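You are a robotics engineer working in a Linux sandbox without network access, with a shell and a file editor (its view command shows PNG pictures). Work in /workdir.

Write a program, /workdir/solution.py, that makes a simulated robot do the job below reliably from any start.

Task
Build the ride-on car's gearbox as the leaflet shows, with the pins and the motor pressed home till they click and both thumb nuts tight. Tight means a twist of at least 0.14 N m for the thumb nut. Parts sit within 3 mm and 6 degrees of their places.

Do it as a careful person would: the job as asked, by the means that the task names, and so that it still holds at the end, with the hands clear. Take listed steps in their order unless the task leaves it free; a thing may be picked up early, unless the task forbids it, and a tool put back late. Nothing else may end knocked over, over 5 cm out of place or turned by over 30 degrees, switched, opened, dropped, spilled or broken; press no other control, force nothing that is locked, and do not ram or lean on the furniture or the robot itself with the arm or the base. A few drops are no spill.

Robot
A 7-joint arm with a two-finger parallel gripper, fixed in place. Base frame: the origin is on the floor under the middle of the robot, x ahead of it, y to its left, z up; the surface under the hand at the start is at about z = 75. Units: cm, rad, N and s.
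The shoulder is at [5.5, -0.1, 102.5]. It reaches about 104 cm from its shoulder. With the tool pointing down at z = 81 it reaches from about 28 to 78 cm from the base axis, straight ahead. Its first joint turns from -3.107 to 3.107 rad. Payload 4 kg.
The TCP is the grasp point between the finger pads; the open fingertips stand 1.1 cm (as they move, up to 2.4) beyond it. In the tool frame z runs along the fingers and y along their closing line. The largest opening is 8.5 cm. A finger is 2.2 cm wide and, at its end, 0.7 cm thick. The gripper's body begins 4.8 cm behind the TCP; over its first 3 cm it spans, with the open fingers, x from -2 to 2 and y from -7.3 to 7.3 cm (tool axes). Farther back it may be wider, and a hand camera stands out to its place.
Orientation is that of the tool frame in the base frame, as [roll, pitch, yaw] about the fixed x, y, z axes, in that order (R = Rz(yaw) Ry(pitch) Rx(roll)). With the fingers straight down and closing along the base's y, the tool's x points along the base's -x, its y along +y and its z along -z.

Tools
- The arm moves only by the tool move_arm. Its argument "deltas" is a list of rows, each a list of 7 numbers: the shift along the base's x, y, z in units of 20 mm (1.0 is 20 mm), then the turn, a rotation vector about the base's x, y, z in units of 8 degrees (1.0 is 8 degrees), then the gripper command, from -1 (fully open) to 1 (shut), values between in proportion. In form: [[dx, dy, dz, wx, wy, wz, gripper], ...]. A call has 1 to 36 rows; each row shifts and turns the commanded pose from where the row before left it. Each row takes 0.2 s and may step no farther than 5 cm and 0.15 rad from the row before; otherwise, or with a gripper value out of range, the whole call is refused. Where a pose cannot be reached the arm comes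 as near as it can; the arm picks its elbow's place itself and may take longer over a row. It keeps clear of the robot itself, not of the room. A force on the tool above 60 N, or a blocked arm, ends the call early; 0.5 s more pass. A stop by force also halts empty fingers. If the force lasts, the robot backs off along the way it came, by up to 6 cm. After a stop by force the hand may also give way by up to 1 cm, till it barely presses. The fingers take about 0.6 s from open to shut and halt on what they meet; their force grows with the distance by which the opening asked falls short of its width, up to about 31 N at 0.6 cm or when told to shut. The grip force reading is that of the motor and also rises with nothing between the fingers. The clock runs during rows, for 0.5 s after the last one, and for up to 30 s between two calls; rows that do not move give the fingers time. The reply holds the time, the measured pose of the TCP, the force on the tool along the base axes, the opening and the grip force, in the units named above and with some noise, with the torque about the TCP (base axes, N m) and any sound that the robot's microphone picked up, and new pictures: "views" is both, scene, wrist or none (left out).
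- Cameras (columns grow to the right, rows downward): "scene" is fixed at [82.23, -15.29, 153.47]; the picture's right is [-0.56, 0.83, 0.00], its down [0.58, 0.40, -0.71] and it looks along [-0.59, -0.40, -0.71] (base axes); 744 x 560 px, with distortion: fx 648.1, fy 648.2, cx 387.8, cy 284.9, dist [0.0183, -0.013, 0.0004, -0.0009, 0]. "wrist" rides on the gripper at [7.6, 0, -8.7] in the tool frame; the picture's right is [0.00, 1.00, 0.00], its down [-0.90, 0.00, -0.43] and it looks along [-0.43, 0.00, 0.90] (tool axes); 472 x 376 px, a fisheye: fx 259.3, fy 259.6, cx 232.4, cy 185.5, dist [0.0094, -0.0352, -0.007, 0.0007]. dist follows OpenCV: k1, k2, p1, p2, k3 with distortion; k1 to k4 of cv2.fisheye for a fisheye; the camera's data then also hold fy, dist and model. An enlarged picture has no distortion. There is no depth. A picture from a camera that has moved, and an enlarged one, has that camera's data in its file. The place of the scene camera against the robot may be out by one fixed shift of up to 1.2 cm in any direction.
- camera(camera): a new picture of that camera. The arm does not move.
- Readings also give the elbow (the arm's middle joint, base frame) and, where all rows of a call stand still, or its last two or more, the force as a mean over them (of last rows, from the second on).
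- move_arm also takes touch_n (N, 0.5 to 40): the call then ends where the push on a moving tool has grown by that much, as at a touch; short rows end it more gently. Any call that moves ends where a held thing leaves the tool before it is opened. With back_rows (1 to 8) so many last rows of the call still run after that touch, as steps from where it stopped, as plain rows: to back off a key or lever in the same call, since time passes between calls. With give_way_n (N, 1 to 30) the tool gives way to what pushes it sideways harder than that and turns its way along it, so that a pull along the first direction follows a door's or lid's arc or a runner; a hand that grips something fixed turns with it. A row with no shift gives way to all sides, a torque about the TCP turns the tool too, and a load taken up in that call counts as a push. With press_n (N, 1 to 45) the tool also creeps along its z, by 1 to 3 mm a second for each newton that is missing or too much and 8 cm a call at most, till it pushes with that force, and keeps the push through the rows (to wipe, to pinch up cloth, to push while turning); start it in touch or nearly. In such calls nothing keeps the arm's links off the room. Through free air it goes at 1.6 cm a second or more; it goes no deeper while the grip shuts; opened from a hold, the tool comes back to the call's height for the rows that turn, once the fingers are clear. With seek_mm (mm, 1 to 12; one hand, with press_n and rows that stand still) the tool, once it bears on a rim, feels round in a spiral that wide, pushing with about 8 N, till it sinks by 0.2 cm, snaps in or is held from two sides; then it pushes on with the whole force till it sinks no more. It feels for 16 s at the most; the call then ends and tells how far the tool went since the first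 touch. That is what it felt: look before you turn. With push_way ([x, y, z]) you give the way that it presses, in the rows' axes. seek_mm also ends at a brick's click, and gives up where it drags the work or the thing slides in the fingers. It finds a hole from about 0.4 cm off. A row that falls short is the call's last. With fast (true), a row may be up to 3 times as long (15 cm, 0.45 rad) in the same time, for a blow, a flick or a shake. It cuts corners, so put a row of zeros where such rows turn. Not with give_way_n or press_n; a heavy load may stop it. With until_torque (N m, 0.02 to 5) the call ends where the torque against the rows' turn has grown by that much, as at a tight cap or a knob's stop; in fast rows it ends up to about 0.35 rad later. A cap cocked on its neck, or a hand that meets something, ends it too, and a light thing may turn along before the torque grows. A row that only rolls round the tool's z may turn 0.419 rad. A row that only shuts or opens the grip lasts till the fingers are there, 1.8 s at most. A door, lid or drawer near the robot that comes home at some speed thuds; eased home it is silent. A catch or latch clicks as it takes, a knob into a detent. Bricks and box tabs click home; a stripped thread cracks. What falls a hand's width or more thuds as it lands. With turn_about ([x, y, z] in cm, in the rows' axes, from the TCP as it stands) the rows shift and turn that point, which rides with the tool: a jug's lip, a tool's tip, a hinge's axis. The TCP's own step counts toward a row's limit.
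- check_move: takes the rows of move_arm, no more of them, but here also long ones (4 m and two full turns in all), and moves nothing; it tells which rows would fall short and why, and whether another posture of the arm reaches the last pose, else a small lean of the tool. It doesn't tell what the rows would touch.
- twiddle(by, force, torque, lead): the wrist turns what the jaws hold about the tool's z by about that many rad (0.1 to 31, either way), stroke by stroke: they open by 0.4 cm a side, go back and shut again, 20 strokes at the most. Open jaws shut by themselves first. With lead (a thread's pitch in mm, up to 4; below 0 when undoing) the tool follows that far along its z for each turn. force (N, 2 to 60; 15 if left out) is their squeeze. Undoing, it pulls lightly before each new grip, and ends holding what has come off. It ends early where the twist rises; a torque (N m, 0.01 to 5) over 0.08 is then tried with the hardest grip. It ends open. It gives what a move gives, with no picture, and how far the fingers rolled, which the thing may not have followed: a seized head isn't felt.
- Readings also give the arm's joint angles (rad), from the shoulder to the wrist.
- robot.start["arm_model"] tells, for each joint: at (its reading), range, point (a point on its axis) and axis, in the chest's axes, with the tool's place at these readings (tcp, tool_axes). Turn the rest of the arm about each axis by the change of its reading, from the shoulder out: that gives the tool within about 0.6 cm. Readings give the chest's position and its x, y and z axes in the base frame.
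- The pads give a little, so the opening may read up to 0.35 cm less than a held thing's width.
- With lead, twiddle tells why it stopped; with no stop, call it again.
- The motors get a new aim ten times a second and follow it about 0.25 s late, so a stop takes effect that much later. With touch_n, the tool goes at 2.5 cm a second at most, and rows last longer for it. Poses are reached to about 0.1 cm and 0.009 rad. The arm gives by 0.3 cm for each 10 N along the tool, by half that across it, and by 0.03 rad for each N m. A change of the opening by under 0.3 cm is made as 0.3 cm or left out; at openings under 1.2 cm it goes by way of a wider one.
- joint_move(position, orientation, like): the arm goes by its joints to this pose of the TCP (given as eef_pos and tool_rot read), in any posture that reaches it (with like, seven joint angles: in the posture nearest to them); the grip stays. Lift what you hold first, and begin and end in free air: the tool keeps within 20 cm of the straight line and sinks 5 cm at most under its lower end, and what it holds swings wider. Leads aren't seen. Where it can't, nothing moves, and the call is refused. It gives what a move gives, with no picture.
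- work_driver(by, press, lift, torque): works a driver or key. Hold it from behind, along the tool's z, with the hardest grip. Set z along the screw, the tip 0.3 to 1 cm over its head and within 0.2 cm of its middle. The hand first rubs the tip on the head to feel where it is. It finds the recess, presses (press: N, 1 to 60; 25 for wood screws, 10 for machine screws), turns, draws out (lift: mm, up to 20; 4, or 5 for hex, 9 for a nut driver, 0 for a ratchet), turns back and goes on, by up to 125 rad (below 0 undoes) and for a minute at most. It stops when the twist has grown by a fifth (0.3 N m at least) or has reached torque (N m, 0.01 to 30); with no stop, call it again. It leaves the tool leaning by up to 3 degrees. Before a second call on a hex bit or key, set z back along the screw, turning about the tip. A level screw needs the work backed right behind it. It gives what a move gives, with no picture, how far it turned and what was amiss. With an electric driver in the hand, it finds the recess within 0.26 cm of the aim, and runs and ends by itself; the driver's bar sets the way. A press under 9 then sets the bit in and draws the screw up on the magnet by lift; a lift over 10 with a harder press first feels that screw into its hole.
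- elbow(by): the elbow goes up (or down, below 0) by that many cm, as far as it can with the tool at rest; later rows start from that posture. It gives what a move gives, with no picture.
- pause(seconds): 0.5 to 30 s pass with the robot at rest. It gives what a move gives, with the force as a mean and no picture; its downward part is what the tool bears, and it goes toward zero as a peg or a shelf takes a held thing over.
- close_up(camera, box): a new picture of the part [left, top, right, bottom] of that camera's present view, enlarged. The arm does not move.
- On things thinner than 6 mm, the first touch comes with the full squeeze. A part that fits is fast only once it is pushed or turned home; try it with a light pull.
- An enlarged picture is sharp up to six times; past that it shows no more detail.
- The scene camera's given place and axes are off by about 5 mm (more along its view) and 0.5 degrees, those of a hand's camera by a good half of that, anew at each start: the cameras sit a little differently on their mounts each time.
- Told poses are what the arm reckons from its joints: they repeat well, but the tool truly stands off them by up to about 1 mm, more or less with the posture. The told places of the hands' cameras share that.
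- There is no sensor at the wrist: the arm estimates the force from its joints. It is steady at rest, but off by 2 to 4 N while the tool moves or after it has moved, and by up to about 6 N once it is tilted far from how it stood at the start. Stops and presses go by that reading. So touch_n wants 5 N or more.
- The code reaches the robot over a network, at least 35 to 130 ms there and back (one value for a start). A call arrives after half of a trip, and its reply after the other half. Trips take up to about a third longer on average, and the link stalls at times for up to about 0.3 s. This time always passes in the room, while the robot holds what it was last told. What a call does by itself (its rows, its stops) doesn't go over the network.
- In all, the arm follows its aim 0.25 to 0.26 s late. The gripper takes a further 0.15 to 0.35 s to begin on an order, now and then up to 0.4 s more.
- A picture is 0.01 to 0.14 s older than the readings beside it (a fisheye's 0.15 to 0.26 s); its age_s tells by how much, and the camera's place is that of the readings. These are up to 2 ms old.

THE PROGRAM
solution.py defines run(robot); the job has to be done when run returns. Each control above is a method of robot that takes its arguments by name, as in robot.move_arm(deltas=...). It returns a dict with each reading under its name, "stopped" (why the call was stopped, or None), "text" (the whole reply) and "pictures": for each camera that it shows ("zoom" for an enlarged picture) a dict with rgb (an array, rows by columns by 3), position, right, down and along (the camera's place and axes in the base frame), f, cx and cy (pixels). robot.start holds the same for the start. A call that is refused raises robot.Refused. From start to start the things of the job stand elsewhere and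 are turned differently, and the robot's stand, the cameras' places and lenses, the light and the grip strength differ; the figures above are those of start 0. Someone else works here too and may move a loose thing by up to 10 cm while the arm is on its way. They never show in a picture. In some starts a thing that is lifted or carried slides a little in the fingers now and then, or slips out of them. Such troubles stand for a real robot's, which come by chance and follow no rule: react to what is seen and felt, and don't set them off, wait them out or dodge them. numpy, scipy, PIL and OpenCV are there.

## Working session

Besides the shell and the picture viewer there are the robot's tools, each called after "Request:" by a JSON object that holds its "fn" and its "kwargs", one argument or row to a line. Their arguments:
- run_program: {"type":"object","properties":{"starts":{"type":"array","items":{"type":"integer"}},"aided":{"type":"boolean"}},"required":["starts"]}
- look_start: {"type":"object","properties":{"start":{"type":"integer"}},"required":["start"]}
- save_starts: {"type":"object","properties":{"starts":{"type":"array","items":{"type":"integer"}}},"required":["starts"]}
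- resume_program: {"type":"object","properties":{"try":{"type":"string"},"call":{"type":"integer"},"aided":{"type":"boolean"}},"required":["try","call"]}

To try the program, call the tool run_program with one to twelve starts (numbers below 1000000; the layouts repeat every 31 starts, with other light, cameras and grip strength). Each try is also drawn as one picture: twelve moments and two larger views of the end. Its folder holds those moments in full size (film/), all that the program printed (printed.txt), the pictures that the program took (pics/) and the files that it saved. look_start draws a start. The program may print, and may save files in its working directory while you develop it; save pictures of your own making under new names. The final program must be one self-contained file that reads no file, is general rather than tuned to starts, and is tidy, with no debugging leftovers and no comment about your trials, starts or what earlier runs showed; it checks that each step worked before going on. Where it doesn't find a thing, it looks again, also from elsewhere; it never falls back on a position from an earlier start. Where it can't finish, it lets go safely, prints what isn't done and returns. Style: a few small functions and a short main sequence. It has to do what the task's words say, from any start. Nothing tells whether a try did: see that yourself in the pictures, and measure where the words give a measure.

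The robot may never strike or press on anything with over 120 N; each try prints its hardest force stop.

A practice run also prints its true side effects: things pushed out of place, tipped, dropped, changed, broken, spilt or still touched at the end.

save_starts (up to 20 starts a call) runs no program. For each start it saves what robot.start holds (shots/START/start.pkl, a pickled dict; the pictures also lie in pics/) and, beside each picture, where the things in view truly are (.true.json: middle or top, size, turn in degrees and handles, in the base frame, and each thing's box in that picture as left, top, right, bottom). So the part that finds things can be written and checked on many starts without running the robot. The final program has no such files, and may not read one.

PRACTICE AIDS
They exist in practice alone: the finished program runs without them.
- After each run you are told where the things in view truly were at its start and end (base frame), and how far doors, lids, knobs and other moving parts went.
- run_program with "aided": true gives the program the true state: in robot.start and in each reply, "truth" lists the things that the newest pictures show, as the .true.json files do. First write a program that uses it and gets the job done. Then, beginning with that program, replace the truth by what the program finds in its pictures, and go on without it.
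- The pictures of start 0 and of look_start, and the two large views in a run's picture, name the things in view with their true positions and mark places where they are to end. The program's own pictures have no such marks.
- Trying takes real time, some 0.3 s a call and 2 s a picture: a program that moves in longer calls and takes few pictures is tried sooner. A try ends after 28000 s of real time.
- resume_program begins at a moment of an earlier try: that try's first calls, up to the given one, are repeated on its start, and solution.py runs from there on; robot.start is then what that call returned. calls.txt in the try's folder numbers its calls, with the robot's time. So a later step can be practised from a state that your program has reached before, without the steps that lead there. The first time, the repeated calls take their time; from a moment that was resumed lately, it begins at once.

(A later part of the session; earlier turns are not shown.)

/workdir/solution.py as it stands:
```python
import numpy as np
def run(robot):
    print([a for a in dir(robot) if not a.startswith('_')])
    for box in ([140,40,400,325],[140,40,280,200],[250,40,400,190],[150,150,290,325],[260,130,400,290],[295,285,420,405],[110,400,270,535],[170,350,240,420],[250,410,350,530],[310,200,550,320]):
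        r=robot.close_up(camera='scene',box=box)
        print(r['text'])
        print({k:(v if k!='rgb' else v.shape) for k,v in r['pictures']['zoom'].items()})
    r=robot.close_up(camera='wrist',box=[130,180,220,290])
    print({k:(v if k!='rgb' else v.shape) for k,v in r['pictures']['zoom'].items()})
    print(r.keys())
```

View /workdir/runs/004_start0/pics/001_zoom.png

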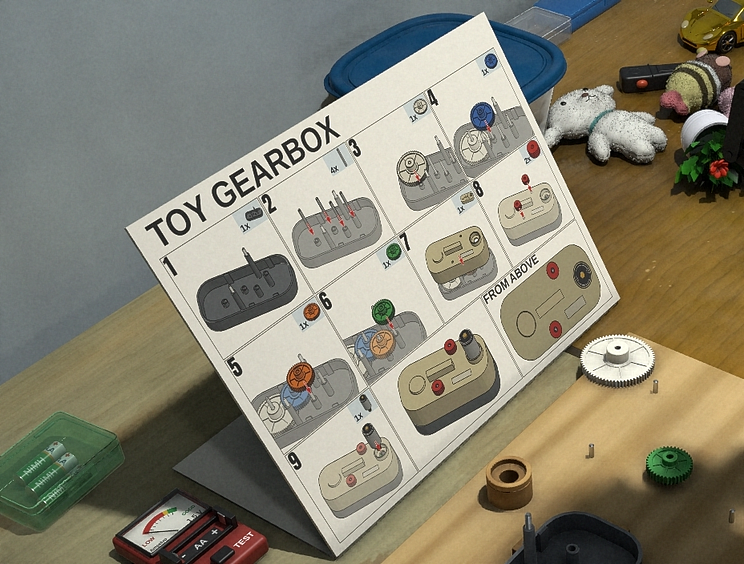

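View /workdir/runs/004_start0/pics/006_zoom.png

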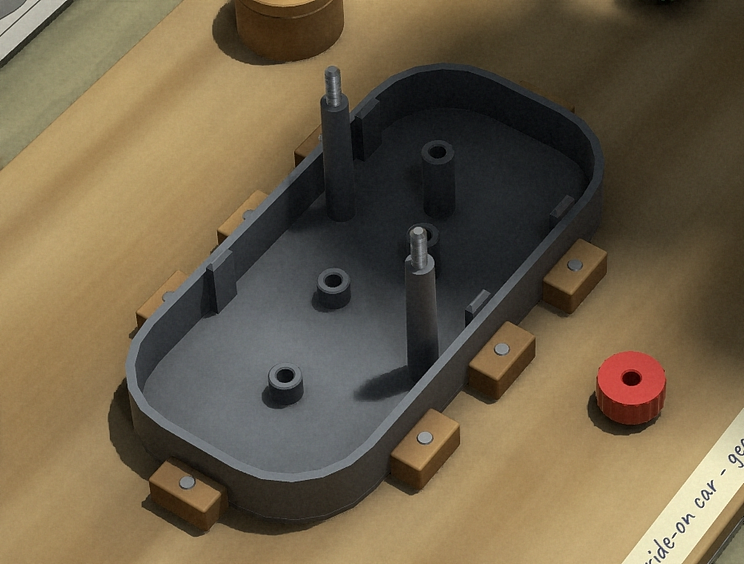

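```bash
cd /workdir; 
cat > tools_list.py <<'E'
import json,pickle,numpy as np,sys
from PIL import Image
for s in range(3,20):
    d=pickle.load(open(f'shots/{s}/start.pkl','rb'))
    T=json.load(open(f'shots/{s}/pics/000_scene.true.json'))['things']
    T+=[t for t in json.load(open(f'shots/{s}/pics/000_wrist.true.json'))['things'] if not any(t.get('centre')==u.get('centre') for u in T)]
    bb=[t for t in T if 'case' in t['name'] or 'board' in t['name']]
    if not bb:
        print(s,'no case',[t['name'] for t in T]);continue
    b=bb[0]
    print(s,'eef',d['eef_pos'],'cam',d['pictures']['scene']['position'],d['pictures']['scene']['f'],d['pictures']['wrist']['f'],'case',b['centre'],b['yaw'])
    a=np.radians(b['yaw']);R=np.array([[np.cos(a),np.sin(a)],[-np.sin(a),np.cos(a)]])
    o=[]
    for t in T:
        if 'yaw' not in t: o.append(str(t));continue
        if 'board' in t['name'] or 'case' in t['name']: continue
        p=R@(np.array(t['centre'][:2])-b['centre'][:2])
        if 'pin' in t['name']: o.append('p%.0f,%.0f'%tuple(p));continue
        o.append('%s %.1f,%.1f,%.1f %s t%d'%(t['name'].replace('gearbox ','').replace(' gear','').replace('thumb ','').replace('drive ',''),*p,t['centre'][2],'y%d'%((t['yaw']-b['yaw']+180)%360-180) if 'cover' in t['name'] else '',t['tilt']))
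    print('    ','; '.join(o))
ims=[Image.open(f'shots/{s}/pics/000_scene.png') for s in range(20)]
for k in range(0,20,4):
    W=Image.new('RGB',(744*2,560*2))
    for i in range(4): W.paste(ims[k+i],(744*(i%2),560*(i//2)))
    W.save(f'/tmp/m{k}.png')
W=Image.new('RGB',(744*2,564*2))
for i,n in enumerate([7,8,9,10]): W.paste(Image.open(f'runs/004_start0/pics/{n:03d}_zoom.png'),(744*(i%2),564*(i//2)))
W.save('/tmp/a.png')
W=Image.new('RGB',(744*2,564*2))
for i,n in enumerate([2,3,4,5]): W.paste(Image.open(f'runs/004_start0/pics/{n:03d}_zoom.png'),(744*(i%2),564*(i//2)))
W.save('/tmp/b.png')
E
python3 tools_list.py
```

```text
3 eef [45.13, -8.8, 109.27] cam [ 90.19  51.63 145.38] 720.5 259.3 case [65.3, -20.2, 79.9] -135.0
     output 33.8,-5.8,77.1  t21; blue 12.1,-8.4,77.7  t0; orange 13.2,3.3,77.7  t0; green -3.3,-8.1,77.6  t0; cover -26.0,8.4,78.8 y57 t0; p-26,-6; p-23,-6; p-20,-6; p-16,-6; nut -9.3,-12.0,77.0  t0; nut -14.1,-0.3,77.0  t0; motor -1.1,-13.7,79.7  t0
4 eef [42.93, -33.27, 106.12] cam [-25.74 -54.25 145.05] 676.0 259.3 case [47.7, -16.7, 79.9] -135.0
     output 30.6,5.3,77.4  t0; blue 34.9,-12.4,76.4  t11; orange -1.0,11.7,77.7  t0; green 12.9,-15.6,76.3  t14; cover -31.8,2.3,78.8 y-172 t0; p-26,-6; p-23,-6; p-20,-6; p-16,-6; nut -18.8,0.8,77.0  t0; nut -2.3,-10.3,77.0  t0; motor -14.0,10.6,79.7  t0; toy leaflet 24.7,27.2,88.3  t0; {'name': 'test button', 'centre': [72.1, -26.9, 77.0], 'moves': 'slides', 'axis': [0.0, 0.0, -1.0], 'now': -0.0, 'shut_open': [0.0, 0.3], 'box': [464, 225, 474, 232]}
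5 no case ['output gear', 'blue gear', 'orange gear', 'green gear', 'gearbox cover', 'steel pin', 'steel pin', 'steel pin', 'steel pin', 'thumb nut', 'thumb nut', 'drive motor']
6 no case ['output gear', 'blue gear', 'orange gear', 'green gear', 'gearbox cover', 'steel pin', 'steel pin', 'steel pin', 'steel pin', 'thumb nut', 'thumb nut', 'drive motor']
7 eef [43.7, -0.91, 110.49] cam [ 59.48  69.48 140.71] 709.1 259.3 case [51.2, -13.1, 79.9] -135.0
     output 33.9,12.7,77.1  t20; blue 29.8,-1.3,77.7  t0; orange 16.5,-15.4,76.4  t30; green 26.7,-11.0,77.6  t0; cover -15.1,13.4,78.8 y176 t0; p-26,-6; p-23,-6; p-19,-6; p-16,-6; nut 9.2,-12.2,77.0  t0; nut -34.9,-10.8,75.6  t0; motor -3.9,-8.7,79.7  t0
8 eef [45.97, 1.02, 109.53] cam [ 92.63  56.63 139.12] 688.3 259.3 case [61.8, -16.7, 79.9] -135.0
     output 33.4,4.2,77.2  t23; blue -3.8,-15.8,76.5  t28; orange 6.2,-11.0,77.7  t0; green 34.5,-12.4,76.3  t35; cover -30.1,5.4,78.8 y-108 t0; p-26,-6; p-23,-6; p-20,-6; p-16,-6; nut 11.8,0.9,77.0  t0; nut -9.7,17.2,75.6  t180; motor 18.5,-11.6,79.7  t0
9 no case ['output gear', 'blue gear', 'orange gear', 'green gear', 'gearbox cover', 'steel pin', 'steel pin', 'steel pin', 'steel pin', 'thumb nut', 'thumb nut', 'drive motor']
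10 eef [46.83, 7.97, 106.58] cam [ 68.51  59.96 139.29] 777.0 259.3 case [58.3, -13.1, 79.9] -135.0
     output 33.9,-2.8,77.1  t21; blue 16.3,-12.3,77.7  t0; orange 14.1,9.2,77.7  t0; green 14.0,0.4,77.6  t0; cover -23.8,9.1,78.8 y42 t0; p-26,-6; p-23,-6; p-19,-6; p-16,-6; nut -3.7,8.9,77.0  t0; nut 4.1,7.9,77.0  t0; motor -7.5,-8.5,79.7  t0
11 eef [10.84, -47.07, 104.44] cam [108.61   1.09 182.59] 777.0 259.3 case [36.9, -45.5, 79.9] 180.0
     output 31.3,11.6,77.4  t0; blue -2.8,12.2,77.7  t0; orange -8.8,-13.0,77.7  t0; green 18.7,-3.8,77.6  t0; cover -26.4,7.2,78.8 y-91 t0; p-26,-6; p-23,-6; p-20,-6; p-16,-6; nut -18.7,14.9,76.0  t45; nut 1.1,-13.8,77.0  t0; motor 32.5,-10.2,79.7  t0; toy leaflet 16.9,27.5,88.3  t0
12 no case ['output gear', 'blue gear', 'orange gear', 'green gear', 'gearbox cover', 'steel pin', 'steel pin', 'steel pin', 'steel pin', 'thumb nut', 'thumb nut', 'drive motor', 'toy gearbox leaflet', 'artificial plant']
13 eef [46.56, 5.52, 105.9] cam [ -7.37 -42.81 155.3 ] 730.2 259.3 case [61.8, -23.8, 79.9] -135.0
     output 31.5,9.4,77.4  t0; blue -5.9,10.5,77.7  t0; orange 13.4,0.6,77.7  t0; green 31.5,-3.2,77.6  t0; cover -31.0,5.3,78.8 y88 t0; p-26,-6; p-23,-6; p-20,-6; p-16,-6; nut 9.4,-15.5,76.1  t90; nut 13.8,-7.3,77.0  t0; motor 0.6,-9.5,79.7  t0
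14 eef [42.89, -20.02, 106.15] cam [-25.54  -3.14 146.68] 672.2 259.3 case [31.9, -45.5, 79.9] 180.0
     output 27.9,12.1,77.4  t0; blue -1.5,-10.6,77.7  t0; orange 32.2,-2.2,77.7  t0; green 14.9,11.9,77.6  t0; cover -15.3,13.8,78.8 y171 t0; p-26,-6; p-23,-6; p-20,-6; p-16,-6; nut -31.9,-2.1,77.0  t0; nut -2.7,8.5,77.0  t0; motor 20.5,-7.6,79.7  t0
15 eef [33.29, -31.74, 104.01] cam [ 87.41  -1.49 151.78] 692.8 259.3 case [36.9, -45.5, 79.9] 180.0
     output 30.5,-12.6,77.4  t0; blue 34.8,6.8,76.4  t11; orange 13.7,-9.5,77.7  t0; green 18.2,13.1,77.6  t0; cover -23.1,14.8,79.0 y-15 t2; p-26,-6; p-23,-6; p-20,-6; p-16,-6; nut -6.2,-8.8,77.0  t0; nut -19.0,-15.5,76.1  t90; motor 24.7,12.8,79.7  t0
16 no case ['output gear', 'blue gear', 'orange gear', 'green gear', 'gearbox cover', 'steel pin', 'steel pin', 'steel pin', 'steel pin', 'thumb nut', 'thumb nut', 'drive motor']
17 eef [45.1, -8.68, 106.26] cam [-25.05 -42.89 138.84] 682.6 259.3 case [51.2, -27.3, 79.9] -135.0
     output 34.7,1.3,76.9  t16; blue 13.1,1.9,77.7  t0; orange 2.4,8.8,77.7  t0; green 27.4,10.3,77.6  t0; cover -21.5,4.2,78.8 y-23 t0; p-26,-6; p-23,-6; p-20,-6; p-16,-6; nut -21.8,14.8,76.0  t44; nut -26.7,-9.5,77.0  t0; motor 19.6,13.2,79.7  t0
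18 no case ['output gear', 'blue gear', 'orange gear', 'green gear', 'gearbox cover', 'steel pin', 'steel pin', 'steel pin', 'steel pin', 'thumb nut', 'thumb nut', 'drive motor', 'toy gearbox leaflet']
19 eef [33.0, -32.02, 110.32] cam [-18.93 -39.58 137.66] 702.2 259.3 case [58.3, -20.2, 79.9] -135.0
     output 16.5,2.0,77.4  t0; blue 32.5,-3.5,77.7  t0; orange 32.3,-10.7,77.7  t0; green 29.8,5.0,77.6  t0; cover -27.3,4.1,78.8 y172 t0; p-26,-6; p-23,-6; p-20,-6; p-16,-6; nut 10.8,-12.1,77.0  t0; nut -14.3,-0.7,77.0  t0; motor 7.8,17.3,77.9  t38
```

View /tmp/a.png

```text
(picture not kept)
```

View /tmp/b.png

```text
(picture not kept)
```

```bash
cd /workdir; ls; ls /tmp/m*.png
```

```text
pics
runs
shots
solution.py
start0
tools_list.py
/tmp/m0.png
/tmp/m12.png
/tmp/m16.png
/tmp/m4.png
/tmp/m8.png
```

View /tmp/m4.png

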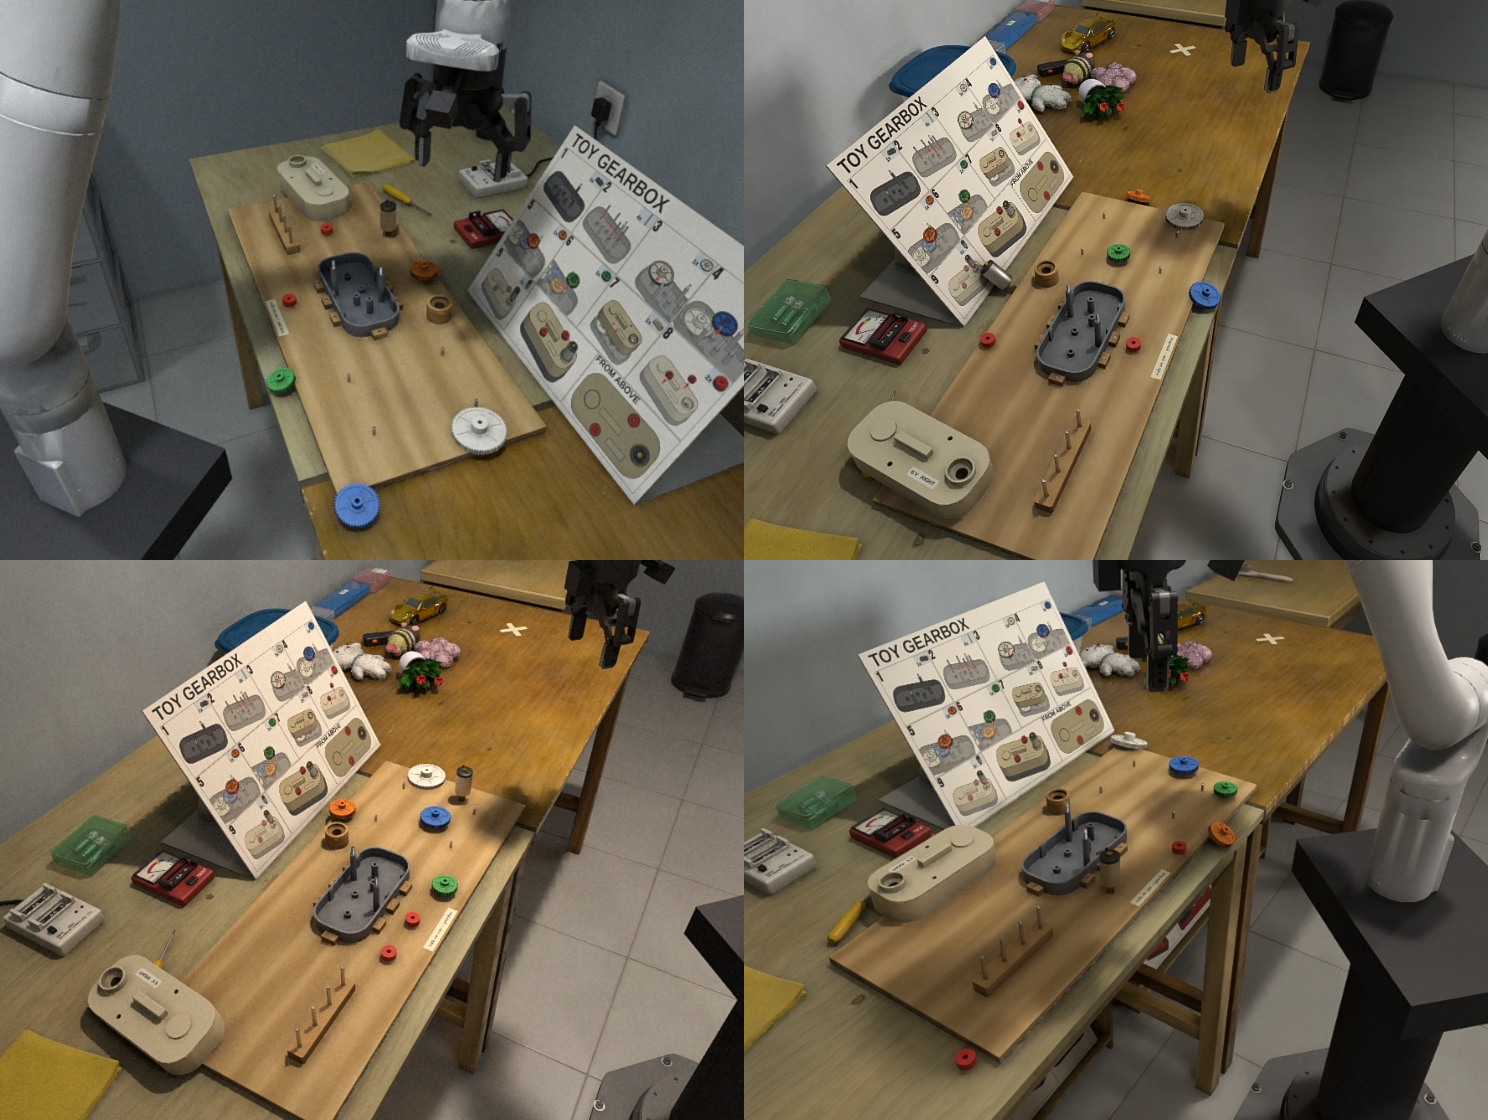

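View /tmp/m8.png

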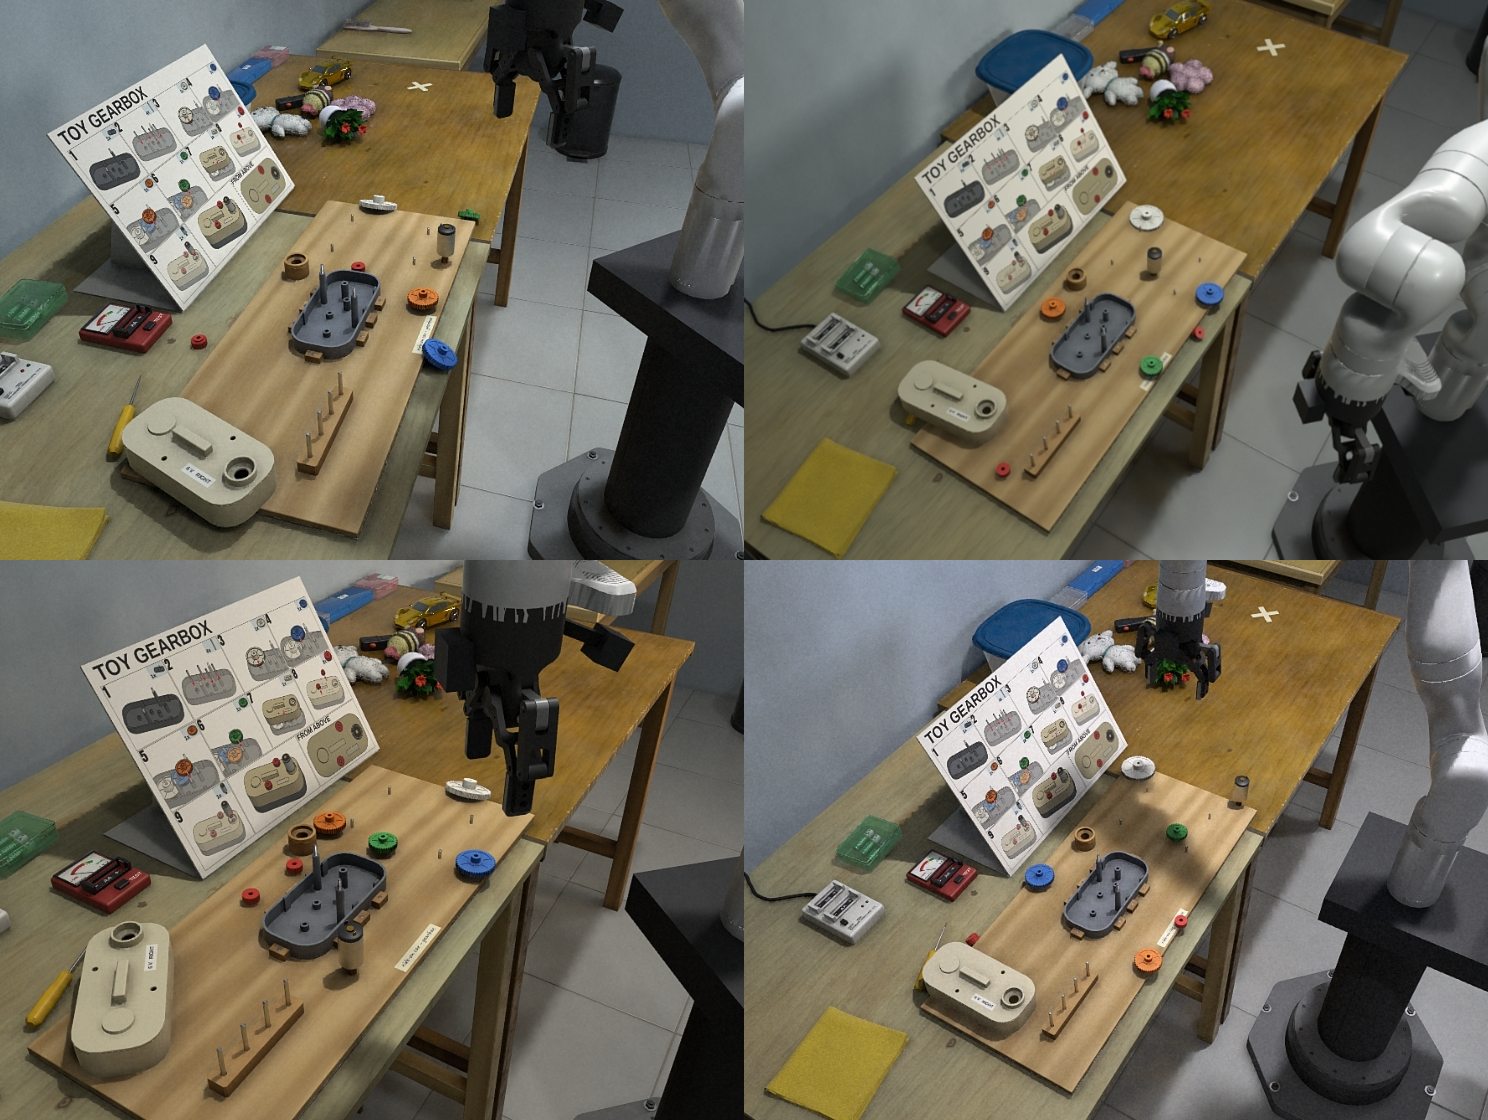

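View /tmp/m16.png

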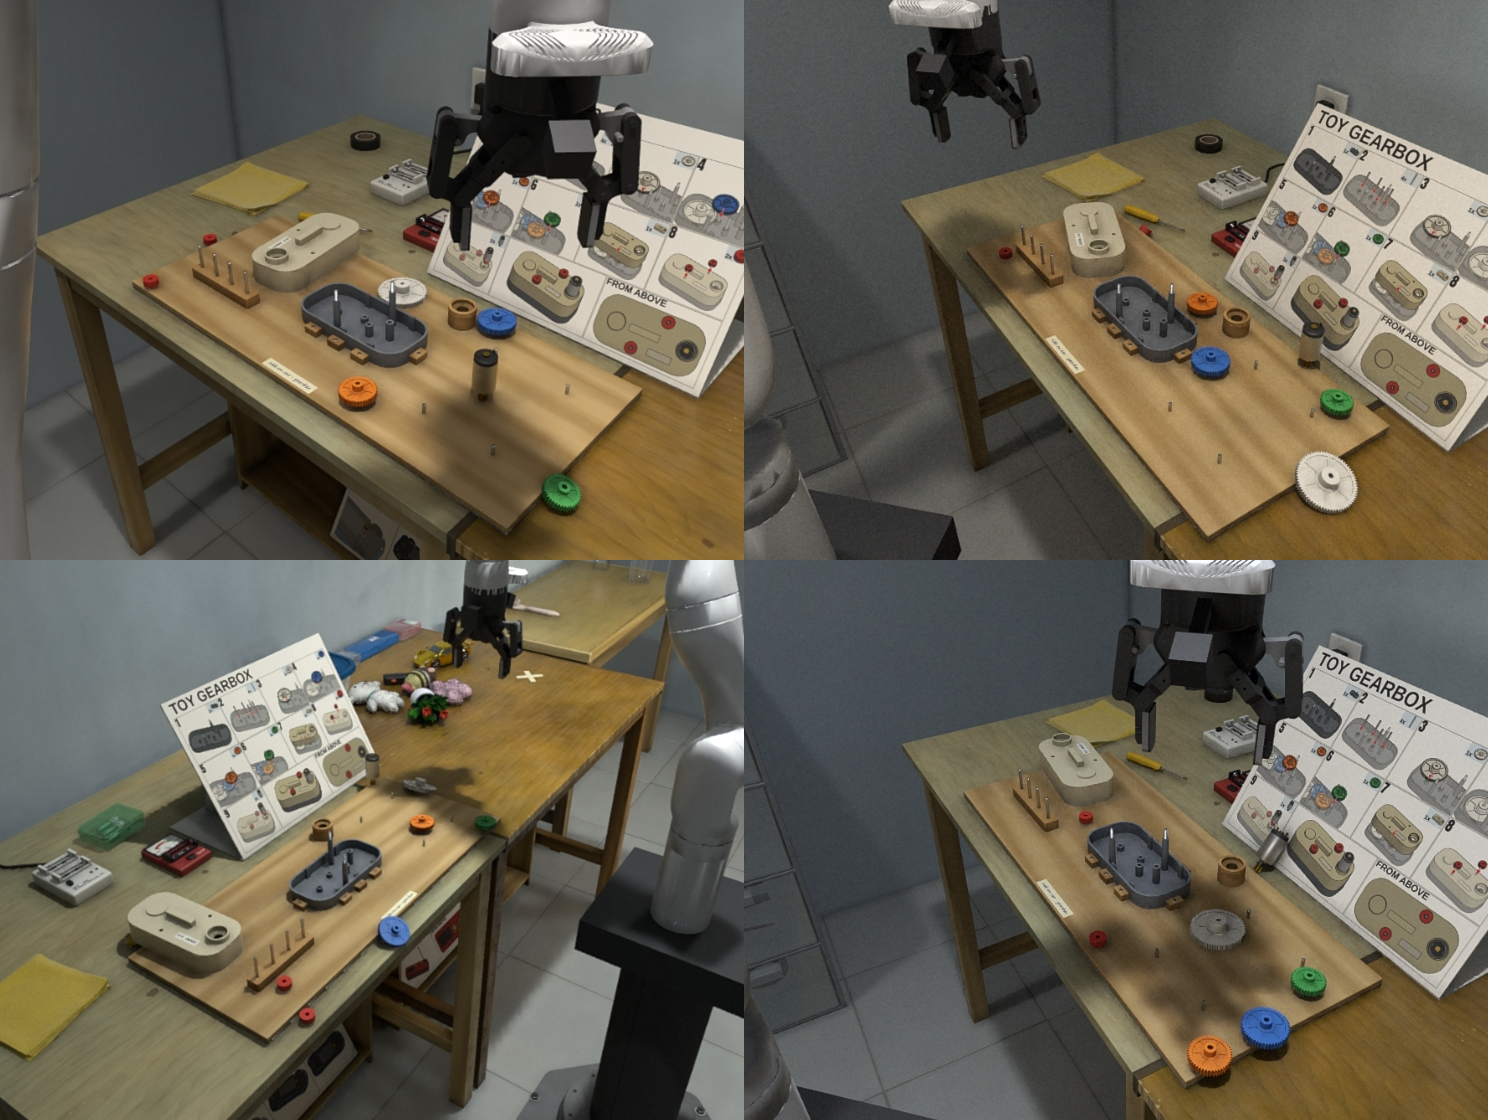

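```bash
cd /workdir; 
cat > tools_list.py <<'E'
import json,pickle,numpy as np,sys
def things(s):
    T=json.load(open(f'shots/{s}/pics/000_scene.true.json'))['things']
    T+=[t for t in json.load(open(f'shots/{s}/pics/000_wrist.true.json'))['things'] if not any(t.get('centre')==u.get('centre') for u in T)]
    return T
def frame(T):
    P=[t for t in T if 'pin' in t['name']]
    a=np.radians(P[0]['yaw']);R=np.array([[np.cos(a),-np.sin(a)],[np.sin(a),np.cos(a)]])
    c=np.mean([p['centre'][:2] for p in P],0)-R@[-21.2,-6.2]
    return c,a,R
if __name__=='__main__':
  for s in map(int,sys.argv[1:]):
    d=pickle.load(open(f'shots/{s}/start.pkl','rb'))
    T=things(s);c,a,R=frame(T)
    sh=np.array(d['arm_model']['point'][0][:2])
    o=[]
    for t in T:
        if 'yaw' not in t or any(k in t['name'] for k in('board','case','plant')): continue
        p=R.T@(np.array(t['centre'][:2])-c); r=np.linalg.norm(t['centre'][:2]-sh)
        if t['tilt']>3 or r>68 or r<32 or t['centre'][2]<76.9 or 'leaf' in t['name']:
            o.append('%s(%.1f,%.1f,%.1f) t%d r%d'%(t['name'].replace('gearbox ','').replace(' gear','').replace('thumb ','').replace('drive ','').replace('steel ',''),*p,t['centre'][2],t['tilt'],r))
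    print(s,sh,np.round(c,1),round(np.degrees(a)),'base@',np.round(R.T@(sh-c)),'|','; '.join(o))
E
python3 tools_list.py $(seq 0 19)
```

```text
0 [6. 0.] [ 31.9 -55.5] 180 base@ [ 26. -55.] | blue(34.7,-11.4,76.5) t27 r44; cover(-28.8,5.9,78.8) t0 r82; pin(-26.3,-6.2,79.0) t0 r71; pin(-22.9,-6.2,79.0) t0 r69; motor(-19.1,11.4,79.7) t0 r80; toy leaflet(16.7,27.7,88.3) t0 r83
1 [6. 0.] [ 47.7 -16.7] -135 base@ [ 18. -41.] | blue(10.2,-10.3,77.7) t0 r31; toy leaflet(22.1,25.7,88.3) t0 r67
2 [6. 0.] [ 61.8 -23.8] -135 base@ [ 23. -56.] | blue(15.1,-15.5,76.4) t13 r41; green(24.6,-15.5,76.3) t35 r40; cover(-22.1,12.8,79.0) t1 r82; pin(-26.3,-6.2,79.0) t0 r70; nut(-22.6,-3.2,77.0) t0 r69; motor(-9.1,12.8,79.7) t0 r76
3 [6. 0.] [ 65.3 -20.2] -135 base@ [ 28. -56.] | output(33.8,-5.8,77.1) t21 r50; cover(-25.9,8.4,78.8) t0 r83; pin(-26.3,-6.2,79.0) t0 r73; pin(-22.9,-6.2,79.0) t0 r71; pin(-19.5,-6.2,79.0) t0 r68; nut(-14.1,-0.3,77.0) t0 r69
4 [6. 0.] [ 47.7 -16.7] -135 base@ [ 18. -41.] | blue(34.9,-12.4,76.4) t11 r33; green(12.9,-15.5,76.3) t14 r26; toy leaflet(24.8,27.2,88.3) t0 r68
5 [6. 0.] [ 61.8 -23.8] -135 base@ [ 23. -56.] | blue(13.8,-15.3,76.4) t15 r41; orange(34.8,3.3,76.4) t30 r60; cover(-27.0,10.5,79.0) t1 r83; pin(-26.3,-6.2,79.0) t0 r70; nut(-6.6,12.5,77.0) t0 r74; motor(5.5,16.8,77.6) t48 r75
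6 [6. 0.] [ 65.3 -27.3] -135 base@ [ 23. -61.] | orange(15.1,12.8,77.7) t0 r74; cover(-31.1,12.4,78.6) t12 r91; pin(-26.3,-6.1,79.0) t0 r73; pin(-22.9,-6.2,79.0) t0 r71; pin(-19.5,-6.2,79.0) t0 r69
7 [6. 0.] [ 51.2 -13.2] -135 base@ [ 23. -41.] | output(33.9,12.7,77.1) t20 r55; orange(16.5,-15.5,76.4) t30 r26; green(26.6,-11.0,77.6) t0 r30; nut(-34.9,-10.9,75.6) t0 r65
8 [6. 0.] [ 61.8 -16.7] -135 base@ [ 28. -51.] | output(33.5,4.2,77.2) t23 r55; blue(-3.8,-15.8,76.5) t28 r47; green(34.5,-12.4,76.3) t35 r39; cover(-30.1,5.4,78.8) t0 r80; pin(-26.3,-6.2,79.0) t0 r70; nut(-9.7,17.2,75.6) t180 r77
9 [6. 0.] [ 61.8 -23.8] -135 base@ [ 23. -56.] | orange(0.8,9.6,77.7) t0 r69; cover(-24.2,11.8,79.0) t2 r82; pin(-26.3,-6.2,79.0) t0 r70; nut(-29.3,-2.4,77.0) t0 r74; nut(11.2,-15.0,76.0) t44 r42
10 [6. 0.] [ 58.3 -13.2] -135 base@ [ 28. -46.] | output(33.8,-2.8,77.1) t21 r43; cover(-23.8,9.0,78.8) t0 r75
11 [6. 0.] [ 36.9 -45.5] 180 base@ [ 31. -45.] | cover(-26.4,7.2,78.8) t0 r77; pin(-26.3,-6.2,79.0) t0 r69; nut(-18.7,14.9,76.0) t45 r78; toy leaflet(16.9,27.5,88.3) t0 r74
12 [6. 0.] [54.7 -9.6] -135 base@ [ 28. -41.] | output(34.0,7.2,77.1) t20 r48; green(29.8,-9.5,77.6) t0 r31; cover(-21.9,11.8,79.0) t1 r72; toy leaflet(17.5,26.3,88.3) t0 r68
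13 [6. 0.] [ 61.8 -23.8] -135 base@ [ 23. -56.] | blue(-5.9,10.5,77.7) t0 r72; cover(-31.0,5.3,78.8) t0 r81; pin(-26.3,-6.2,79.0) t0 r70; nut(9.4,-15.5,76.1) t90 r42
14 [6. 0.] [ 31.9 -45.5] 180 base@ [ 26. -45.] | cover(-15.3,13.8,78.8) t0 r72; nut(-31.9,-2.1,77.0) t0 r72
15 [6. 0.] [ 36.9 -45.5] 180 base@ [ 31. -45.] | blue(34.8,6.8,76.4) t11 r52; cover(-23.1,14.8,79.0) t2 r80; pin(-26.3,-6.2,79.0) t0 r69; nut(-19.0,-15.5,76.1) t90 r58
16 [6. 0.] [ 61.8 -23.8] -135 base@ [ 23. -56.] | output(-1.6,9.6,77.4) t0 r70; blue(13.0,11.8,77.7) t0 r68; green(34.3,-6.7,76.3) t15 r50; cover(-18.2,7.0,78.8) t0 r75; pin(-26.3,-6.2,79.0) t0 r70; nut(-29.8,-12.8,77.0) t0 r68; nut(-35.5,1.6,75.6) t0 r82
17 [6. 0.] [ 51.2 -27.3] -135 base@ [ 13. -51.] | output(34.7,1.4,76.9) t16 r57; nut(-21.8,14.9,76.0) t44 r74
18 [6. 0.] [ 31.9 -50.5] -180 base@ [ 26. -50.] | output(33.4,4.8,77.3) t24 r55; blue(-5.9,-15.7,76.5) t29 r47; cover(-25.5,9.2,79.0) t1 r78; pin(-26.3,-6.2,79.0) t0 r68; nut(-26.6,-15.5,75.6) t0 r63; toy leaflet(16.9,27.5,88.3) t0 r78
19 [6. 0.] [ 58.3 -20.2] -135 base@ [ 23. -51.] | cover(-27.3,4.1,78.8) t0 r74; motor(7.9,17.3,77.9) t38 r70
```

```bash
mkdir -p /workdir/dev; cd /workdir/dev; cat > lib0.py <<'E'
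import numpy as np, time, pickle, os
from scipy.spatial.transform import Rotation as Rot
def rz(a): return Rot.from_rotvec([0,0,a]).as_matrix()
def down(az,tilt=0.0,roll=0.0):
    "tool x toward azimuth az; tilt about tool y"
    return rz(az)@np.diag([1.,-1,-1])@Rot.from_rotvec([0,tilt,0]).as_matrix()@Rot.from_rotvec([roll,0,0]).as_matrix()
class Arm:
    def __init__(s,robot):
        s.r=robot; s.last=robot.start; s.sync(); s.g=-1.0 if robot.start['grip_width']>8 else 1.0
    def sync(s):
        s.p=np.array(s.last['eef_pos'],float); s.R=Rot.from_euler('xyz',s.last['tool_rot']).as_matrix()
    def go(s,p=None,R=None,g=None,step=4.0,hold=0,tag='',**kw):
        s.sync()
        p=s.p if p is None else np.array(p,float); R=s.R if R is None else R
        if g is not None: s.g=g
        w=Rot.from_matrix(R@s.R.T).as_rotvec(); d=p-s.p
        n=int(max(1,np.ceil(np.linalg.norm(d)/step),np.ceil(np.linalg.norm(w)/0.14)))
        rows=[[*(d/n/2),*(w/n/np.radians(8)),s.g]]*n+[[0]*6+[s.g]]*hold
        t=time.time()
        for i in range(0,len(rows),36):
            s.last=s.r.move_arm(deltas=[list(map(float,x)) for x in rows[i:i+36]],**kw)
        s.show(tag,p,R)
        return s.last
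    def rows(s,rows,tag='',**kw):
        s.last=s.r.move_arm(deltas=[[float(x) for x in r] for r in rows],**kw); s.show(tag); return s.last
    def show(s,tag,p=None,R=None):
        s.sync(); L=s.last
        e='' if p is None else 'err %s %.4f'%(np.round(s.p-p,2),Rot.from_matrix(R@s.R.T).magnitude())
        ex=[l for l in L['text'].split('\n') if not l.startswith(('clock','eef_pos','tool_rot','force:','wrist_torque','grip_width','grasp_force','joint ang','elbow','chest'))]
        print(tag,'t',L['clock'],L['eef_pos'],e,'F',L['force'],'T',L['wrist_torque'],'w',L['grip_width'],L['grasp_force'],L['stopped'],ex)
    def zoom(s,pt,half):
        import cv2
        s.sync(); W=s.r.start['pictures']['wrist'] if 'wrist' in s.r.start.get('pictures',{}) else dict(f=259.3,cx=232.4,cy=185.5)
        C=s.p+s.R@[7.6,0,-8.7]; A=s.R@np.array([[0,1,0],[-.9027,0,-.4303],[-.4303,0,.9027]]).T
        q=A.T@(np.array(pt)-C); th=np.arctan2(np.hypot(q[0],q[1]),q[2]); u=q[:2]/np.hypot(q[0],q[1])*th*W['f']+[W['cx'],W['cy']]
        h=half/np.linalg.norm(q)*W['f']
        box=[int(max(0,u[0]-h)),int(max(0,u[1]-h)),int(min(472,u[0]+h)),int(min(376,u[1]+h))]
        r=s.r.close_up(camera='wrist',box=box); print('  zoom',box,r['text'][:40],r['pictures']['zoom']['rgb'].shape); return r
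    def look(s,pt,az,tilt,dist,halves):
        R=down(az,tilt); a=R@[-.4303,0,.9027]; C=np.array(pt)-a*dist
        s.go(C-R@[7.6,0,-8.7],R,hold=1,tag='look')
        for h in halves: s.zoom(pt,h)
E
cat > e1.py <<'E'
def run(robot):
    print(os.getcwd(), os.path.exists('/workdir/dev'))
    a=Arm(robot); t0=time.time()
    c=np.array([31.9,-55.5,78.0])
    a.go([31.9,-55.5,100],down(np.pi*1.0),tag='over')
    for az in (np.pi,1.5*np.pi,2*np.pi,2.4*np.pi):
        a.look(c,az,0.44,24,[10.5])
        for dx in (-4,4): a.zoom(c+[dx,0,0],5)
    for az in (2.4*np.pi,2*np.pi,1.5*np.pi,np.pi):
        a.look(c+[0,0,1],az,0.0,23,[10.5])
        for dx in (-4,4): a.zoom(c+[dx,0,0],5)
    for g in (-1,0,0.5,1):
        a.go(g=g,hold=4,tag='grip %s'%g,views='wrist')
    print(time.time()-t0)
E
cat lib0.py e1.py > ../solution.py
```

```text
(no output)
```

Request:
{"fn": "run_program", "kwargs": {
  "starts": [0]
}}

```text
start 0: the program ran to its end; ended at 32 s after 37 calls; force stops 0; side effects: none; picture: runs/005_start0/film.png
truly, at the start (base frame, cm): output gear middle [3.8, -67.6, 77.4], turned 161.0 degrees; blue gear middle [-2.8, -44.1, 76.5], turned 141.0 degrees; orange gear middle [13.7, -45.1, 77.7], turned 161.0 degrees; green gear middle [13.9, -55.6, 77.6], turned -42.0 degrees; gearbox cover middle [60.7, -61.4, 78.8], turned 93.0 degrees; steel pin middle [58.2, -49.3, 79.0], turned 180.0 degrees; steel pin middle [54.8, -49.3, 79.0], turned 180.0 degrees; steel pin middle [51.4, -49.3, 79.0], turned 180.0 degrees; steel pin middle [48.0, -49.3, 79.0], turned 180.0 degrees; thumb nut middle [30.7, -46.4, 77.0], turned -28.0 degrees; thumb nut middle [46.2, -41.7, 77.0], turned -146.0 degrees; drive motor middle [51.0, -66.9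, 79.7], turned 54.0 degrees; gearbox case middle [31.9, -55.5, 79.9], turned 180.0 degrees; gearbox job board middle [32.0, -55.5, 77.1], turned 180.0 degrees; toy gearbox leaflet middle [15.2, -83.2, 88.3], turned -180.0 degrees
truly, at the end (base frame, cm): output gear middle [3.8, -67.6, 77.4], turned 161.0 degrees; blue gear middle [-2.8, -44.1, 76.5], turned 141.0 degrees; orange gear middle [13.7, -45.1, 77.7], turned 161.0 degrees; green gear middle [13.9, -55.6, 77.6], turned -42.0 degrees; gearbox cover middle [60.7, -61.4, 78.8], turned 93.0 degrees; steel pin middle [58.2, -49.3, 79.0], turned 180.0 degrees; steel pin middle [54.8, -49.3, 79.0], turned 180.0 degrees; steel pin middle [51.4, -49.3, 79.0], turned 180.0 degrees; steel pin middle [48.0, -49.3, 79.0], turned 180.0 degrees; thumb nut middle [30.7, -46.4, 77.0], turned -28.0 degrees; thumb nut middle [46.2, -41.7, 77.0], turned -146.0 degrees; drive motor middle [51.0, -66.9, 79.7], turned 54.0 degrees; gearbox case middle [31.9, -55.5, 79.9], turned 180.0 degrees; gearbox job board middle [32.0, -55.5, 77.1], turned 180.0 degrees; test button middle [42.0, -80.0, 77.0], slid to -0.0 (shut 0.0, open 0.3); toy gearbox leaflet middle [15.2, -83.2, 88.3], turned -180.0 degrees
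truly, parts that move: test button slides from 0 (shut) to 3 (open) mm: -0 at the start, -0 to -0 on the way, -0 at the end
0.1 None ["joints allow a turn about the tool's z of: [5.76, -1.222]"]
  zoom [114, 67, 351, 303] 1.70 times; it has an f, cx and cy of it (472, 472, 3)
  zoom [140, 140, 245, 244] 4.25 times; it has an f, cx and cy of it (472, 472, 3)
  zoom [220, 113, 329, 222] 4.04 times; it has an f, cx and cy of it (472, 472, 3)
look t 17.6 [34.22, -55.44, 91.12] err [0.02 0.06 0.06] 0.0060 F [2.7, 1.8, 0.2] T [-0.24, 0.43, -0.03] w 8.51 0.0 None ["joints allow a turn about the tool's z of: [4.189, -2.443]"]
  zoom [115, 67, 351, 303] 1.71 times; it has an f, cx and cy of it (472, 472, 3)
  zoom [183, 167, 283, 267] 4.51 times; it has an f, cx and cy of it (472, 472, 3)
  zoom [176, 81, 291, 196] 3.81 times; it has an f, cx and cy of it (472, 472, 3)
look t 20.9 [31.95, -57.85, 91.03] err [ 0.05 -0.05 -0.03] 0.0080 F [1.2, 1.5, 2.3] T [-0.18, 0.49, 0.01] w 8.51 0.0 None ["joints allow a turn about the tool's z of: [2.618, -3.84]"]
  zoom [113, 66, 351, 303] 1.69 times; it has an f, cx and cy of it (472, 472, 3)
  zoom [221, 126, 329, 233] 4.11 times; it has an f, cx and cy of it (472, 472, 3)
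  zoom [135, 127, 242, 234] 4.14 times; it has an f, cx and cy of it (472, 472, 3)
look t 24.3 [29.57, -55.48, 91.03] err [-0.03  0.02 -0.03] 0.0055 F [1.5, -0.9, 0.5] T [-0.03, 0.15, -0.05] w 8.51 0.0 None ["joints allow a turn about the tool's z of: [1.396, -5.585]"]
  zoom [114, 67, 350, 304] 1.70 times; it has an f, cx and cy of it (472, 472, 3)
  zoom [175, 81, 290, 197] 3.80 times; it has an f, cx and cy of it (472, 472, 3)
  zoom [182, 168, 282, 268] 4.51 times; it has an f, cx and cy of it (472, 472, 3)
grip -1 t 26.1 [29.56, -55.48, 91.0] err [-0.01  0.   -0.03] 0.0010 F [1.5, -0.9, 0.5] T [-0.03, 0.16, -0.05] w 8.51 0.1 None ['mean force: [1.47, -0.9, 0.48]', "joints allow a turn about the tool's z of: [1.396, -5.585]"]
grip 0 t 28.2 [29.56, -55.48, 91.0] err [0. 0. 0.] 0.0000 F [1.5, -0.9, 0.5] T [-0.02, 0.16, -0.05] w 4.32 0.1 None ['mean force: [1.46, -0.92, 0.47]', "joints allow a turn about the tool's z of: [1.396, -5.585]"]
grip 0.5 t 30.2 [29.56, -55.48, 91.0] err [0. 0. 0.] 0.0000 F [1.5, -0.9, 0.5] T [-0.03, 0.16, -0.06] w 2.12 0.0 None ['mean force: [1.47, -0.93, 0.48]', "joints allow a turn about the tool's z of: [1.396, -5.585]"]
grip 1 t 32.2 [29.56, -55.48, 91.0] err [0. 0. 0.] 0.0000 F [1.4, -0.9, 0.5] T [-0.01, 0.16, -0.06] w 0.0 24.1 None ['mean force: [1.46, -0.95, 0.51]', "joints allow a turn about the tool's z of: [1.396, -5.585]"]
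70.59884476661682
```

```bash
cd /workdir; head -12 runs/005_start0/printed.txt; ls runs/005_start0/pics | grep png | tr '\n' ' '
cat > dev/mont.py <<'E'
import sys,glob
from PIL import Image, ImageDraw
def mont(files,out,cols=3,size=None):
    ims=[Image.open(f).convert('RGB') if isinstance(f,str) else Image.fromarray(f) for f in files]
    if size: ims=[i.resize((size,int(i.height*size/i.width)),Image.LANCZOS) for i in ims]
    w=max(i.width for i in ims);h=max(i.height for i in ims)
    W=Image.new('RGB',(w*min(cols,len(ims)),h*((len(ims)+cols-1)//cols)))
    for k,i in enumerate(ims):
        if isinstance(files[k],str): ImageDraw.Draw(i).text((3,3),files[k].split('/')[-1][:-4],fill=(255,255,0))
        W.paste(i,(w*(k%cols),h*(k//cols)))
    W.save(out)
if __name__=='__main__':
    run=sys.argv[1]; cols=int(sys.argv[2]); size=int(sys.argv[3]) or None
    d=sorted(glob.glob(f'/workdir/runs/{run}*'))[0]
    fs=[]
    for n in sys.argv[4:]: fs+=sorted(glob.glob(f'{d}/pics/{int(n):03d}_*.png'))
    mont(fs,'/tmp/v.png',cols,size)
E
python3 dev/mont.py 005 3 0 1 2 3 4 5 6 25 27 28
```

```text
/workdir/runs/005_start0 True
over t 1.8 [31.93, -55.52, 99.92] err [ 0.03 -0.02 -0.08] 0.0038 F [1.2, 0.9, 3.1] T [-0.29, 0.3, -0.01] w 8.51 0.1 None ["joints allow a turn about the tool's z of: [1.222, -5.411]"]
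look t 3.3 [34.97, -55.44, 90.94] err [0.02 0.06 0.05] 0.0053 F [0.4, -1.3, 2.5] T [0.16, 0.03, -0.03] w 8.51 0.0 None ["joints allow a turn about the tool's z of: [1.047, -5.411]"]
  zoom [118, 71, 345, 298] 1.80 times; it has an f, cx and cy of it (472, 472, 3)
  zoom [178, 89, 285, 195] 4.15 times; it has an f, cx and cy of it (472, 472, 3)
  zoom [178, 174, 284, 280] 4.19 times; it has an f, cx and cy of it (472, 472, 3)
look t 6.8 [31.78, -52.48, 91.02] err [-0.12 -0.03  0.13] 0.0027 F [0.5, 1.6, 1.0] T [-0.35, 0.22, -0.12] w 8.51 0.0 None ["joints allow a turn about the tool's z of: [3.316, -4.538]"]
  zoom [118, 73, 343, 298] 1.82 times; it has an f, cx and cy of it (472, 472, 3)
  zoom [220, 132, 326, 238] 4.20 times; it has an f, cx and cy of it (472, 472, 3)
  zoom [135, 133, 241, 239] 4.18 times; it has an f, cx and cy of it (472, 472, 3)
look t 10.1 [28.89, -55.42, 90.83] err [ 0.04  0.08 -0.06] 0.0044 F [-0.6, 0.5, 2.7] T [-0.07, 0.07, 0.08] w 8.51 0.0 None ["joints allow a turn about the tool's z of: [4.712, -2.443]"]
  zoom [119, 72, 347, 299] 1.79 times; it has an f, cx and cy of it (472, 472, 3)
000_scene.png 000_wrist.png 003_zoom.png 004_zoom.png 005_zoom.png 008_zoom.png 009_zoom.png 010_zoom.png 012_zoom.png 013_zoom.png 014_zoom.png 017_zoom.png 018_zoom.png 019_zoom.png 021_zoom.png 022_zoom.png 023_zoom.png 025_zoom.png 026_zoom.png 027_zoom.png 030_zoom.png 031_zoom.png 032_zoom.png 035_zoom.png 036_zoom.png 037_zoom.png 038_wrist.png 039_wrist.png 040_wrist.png 042_wrist.png 
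```

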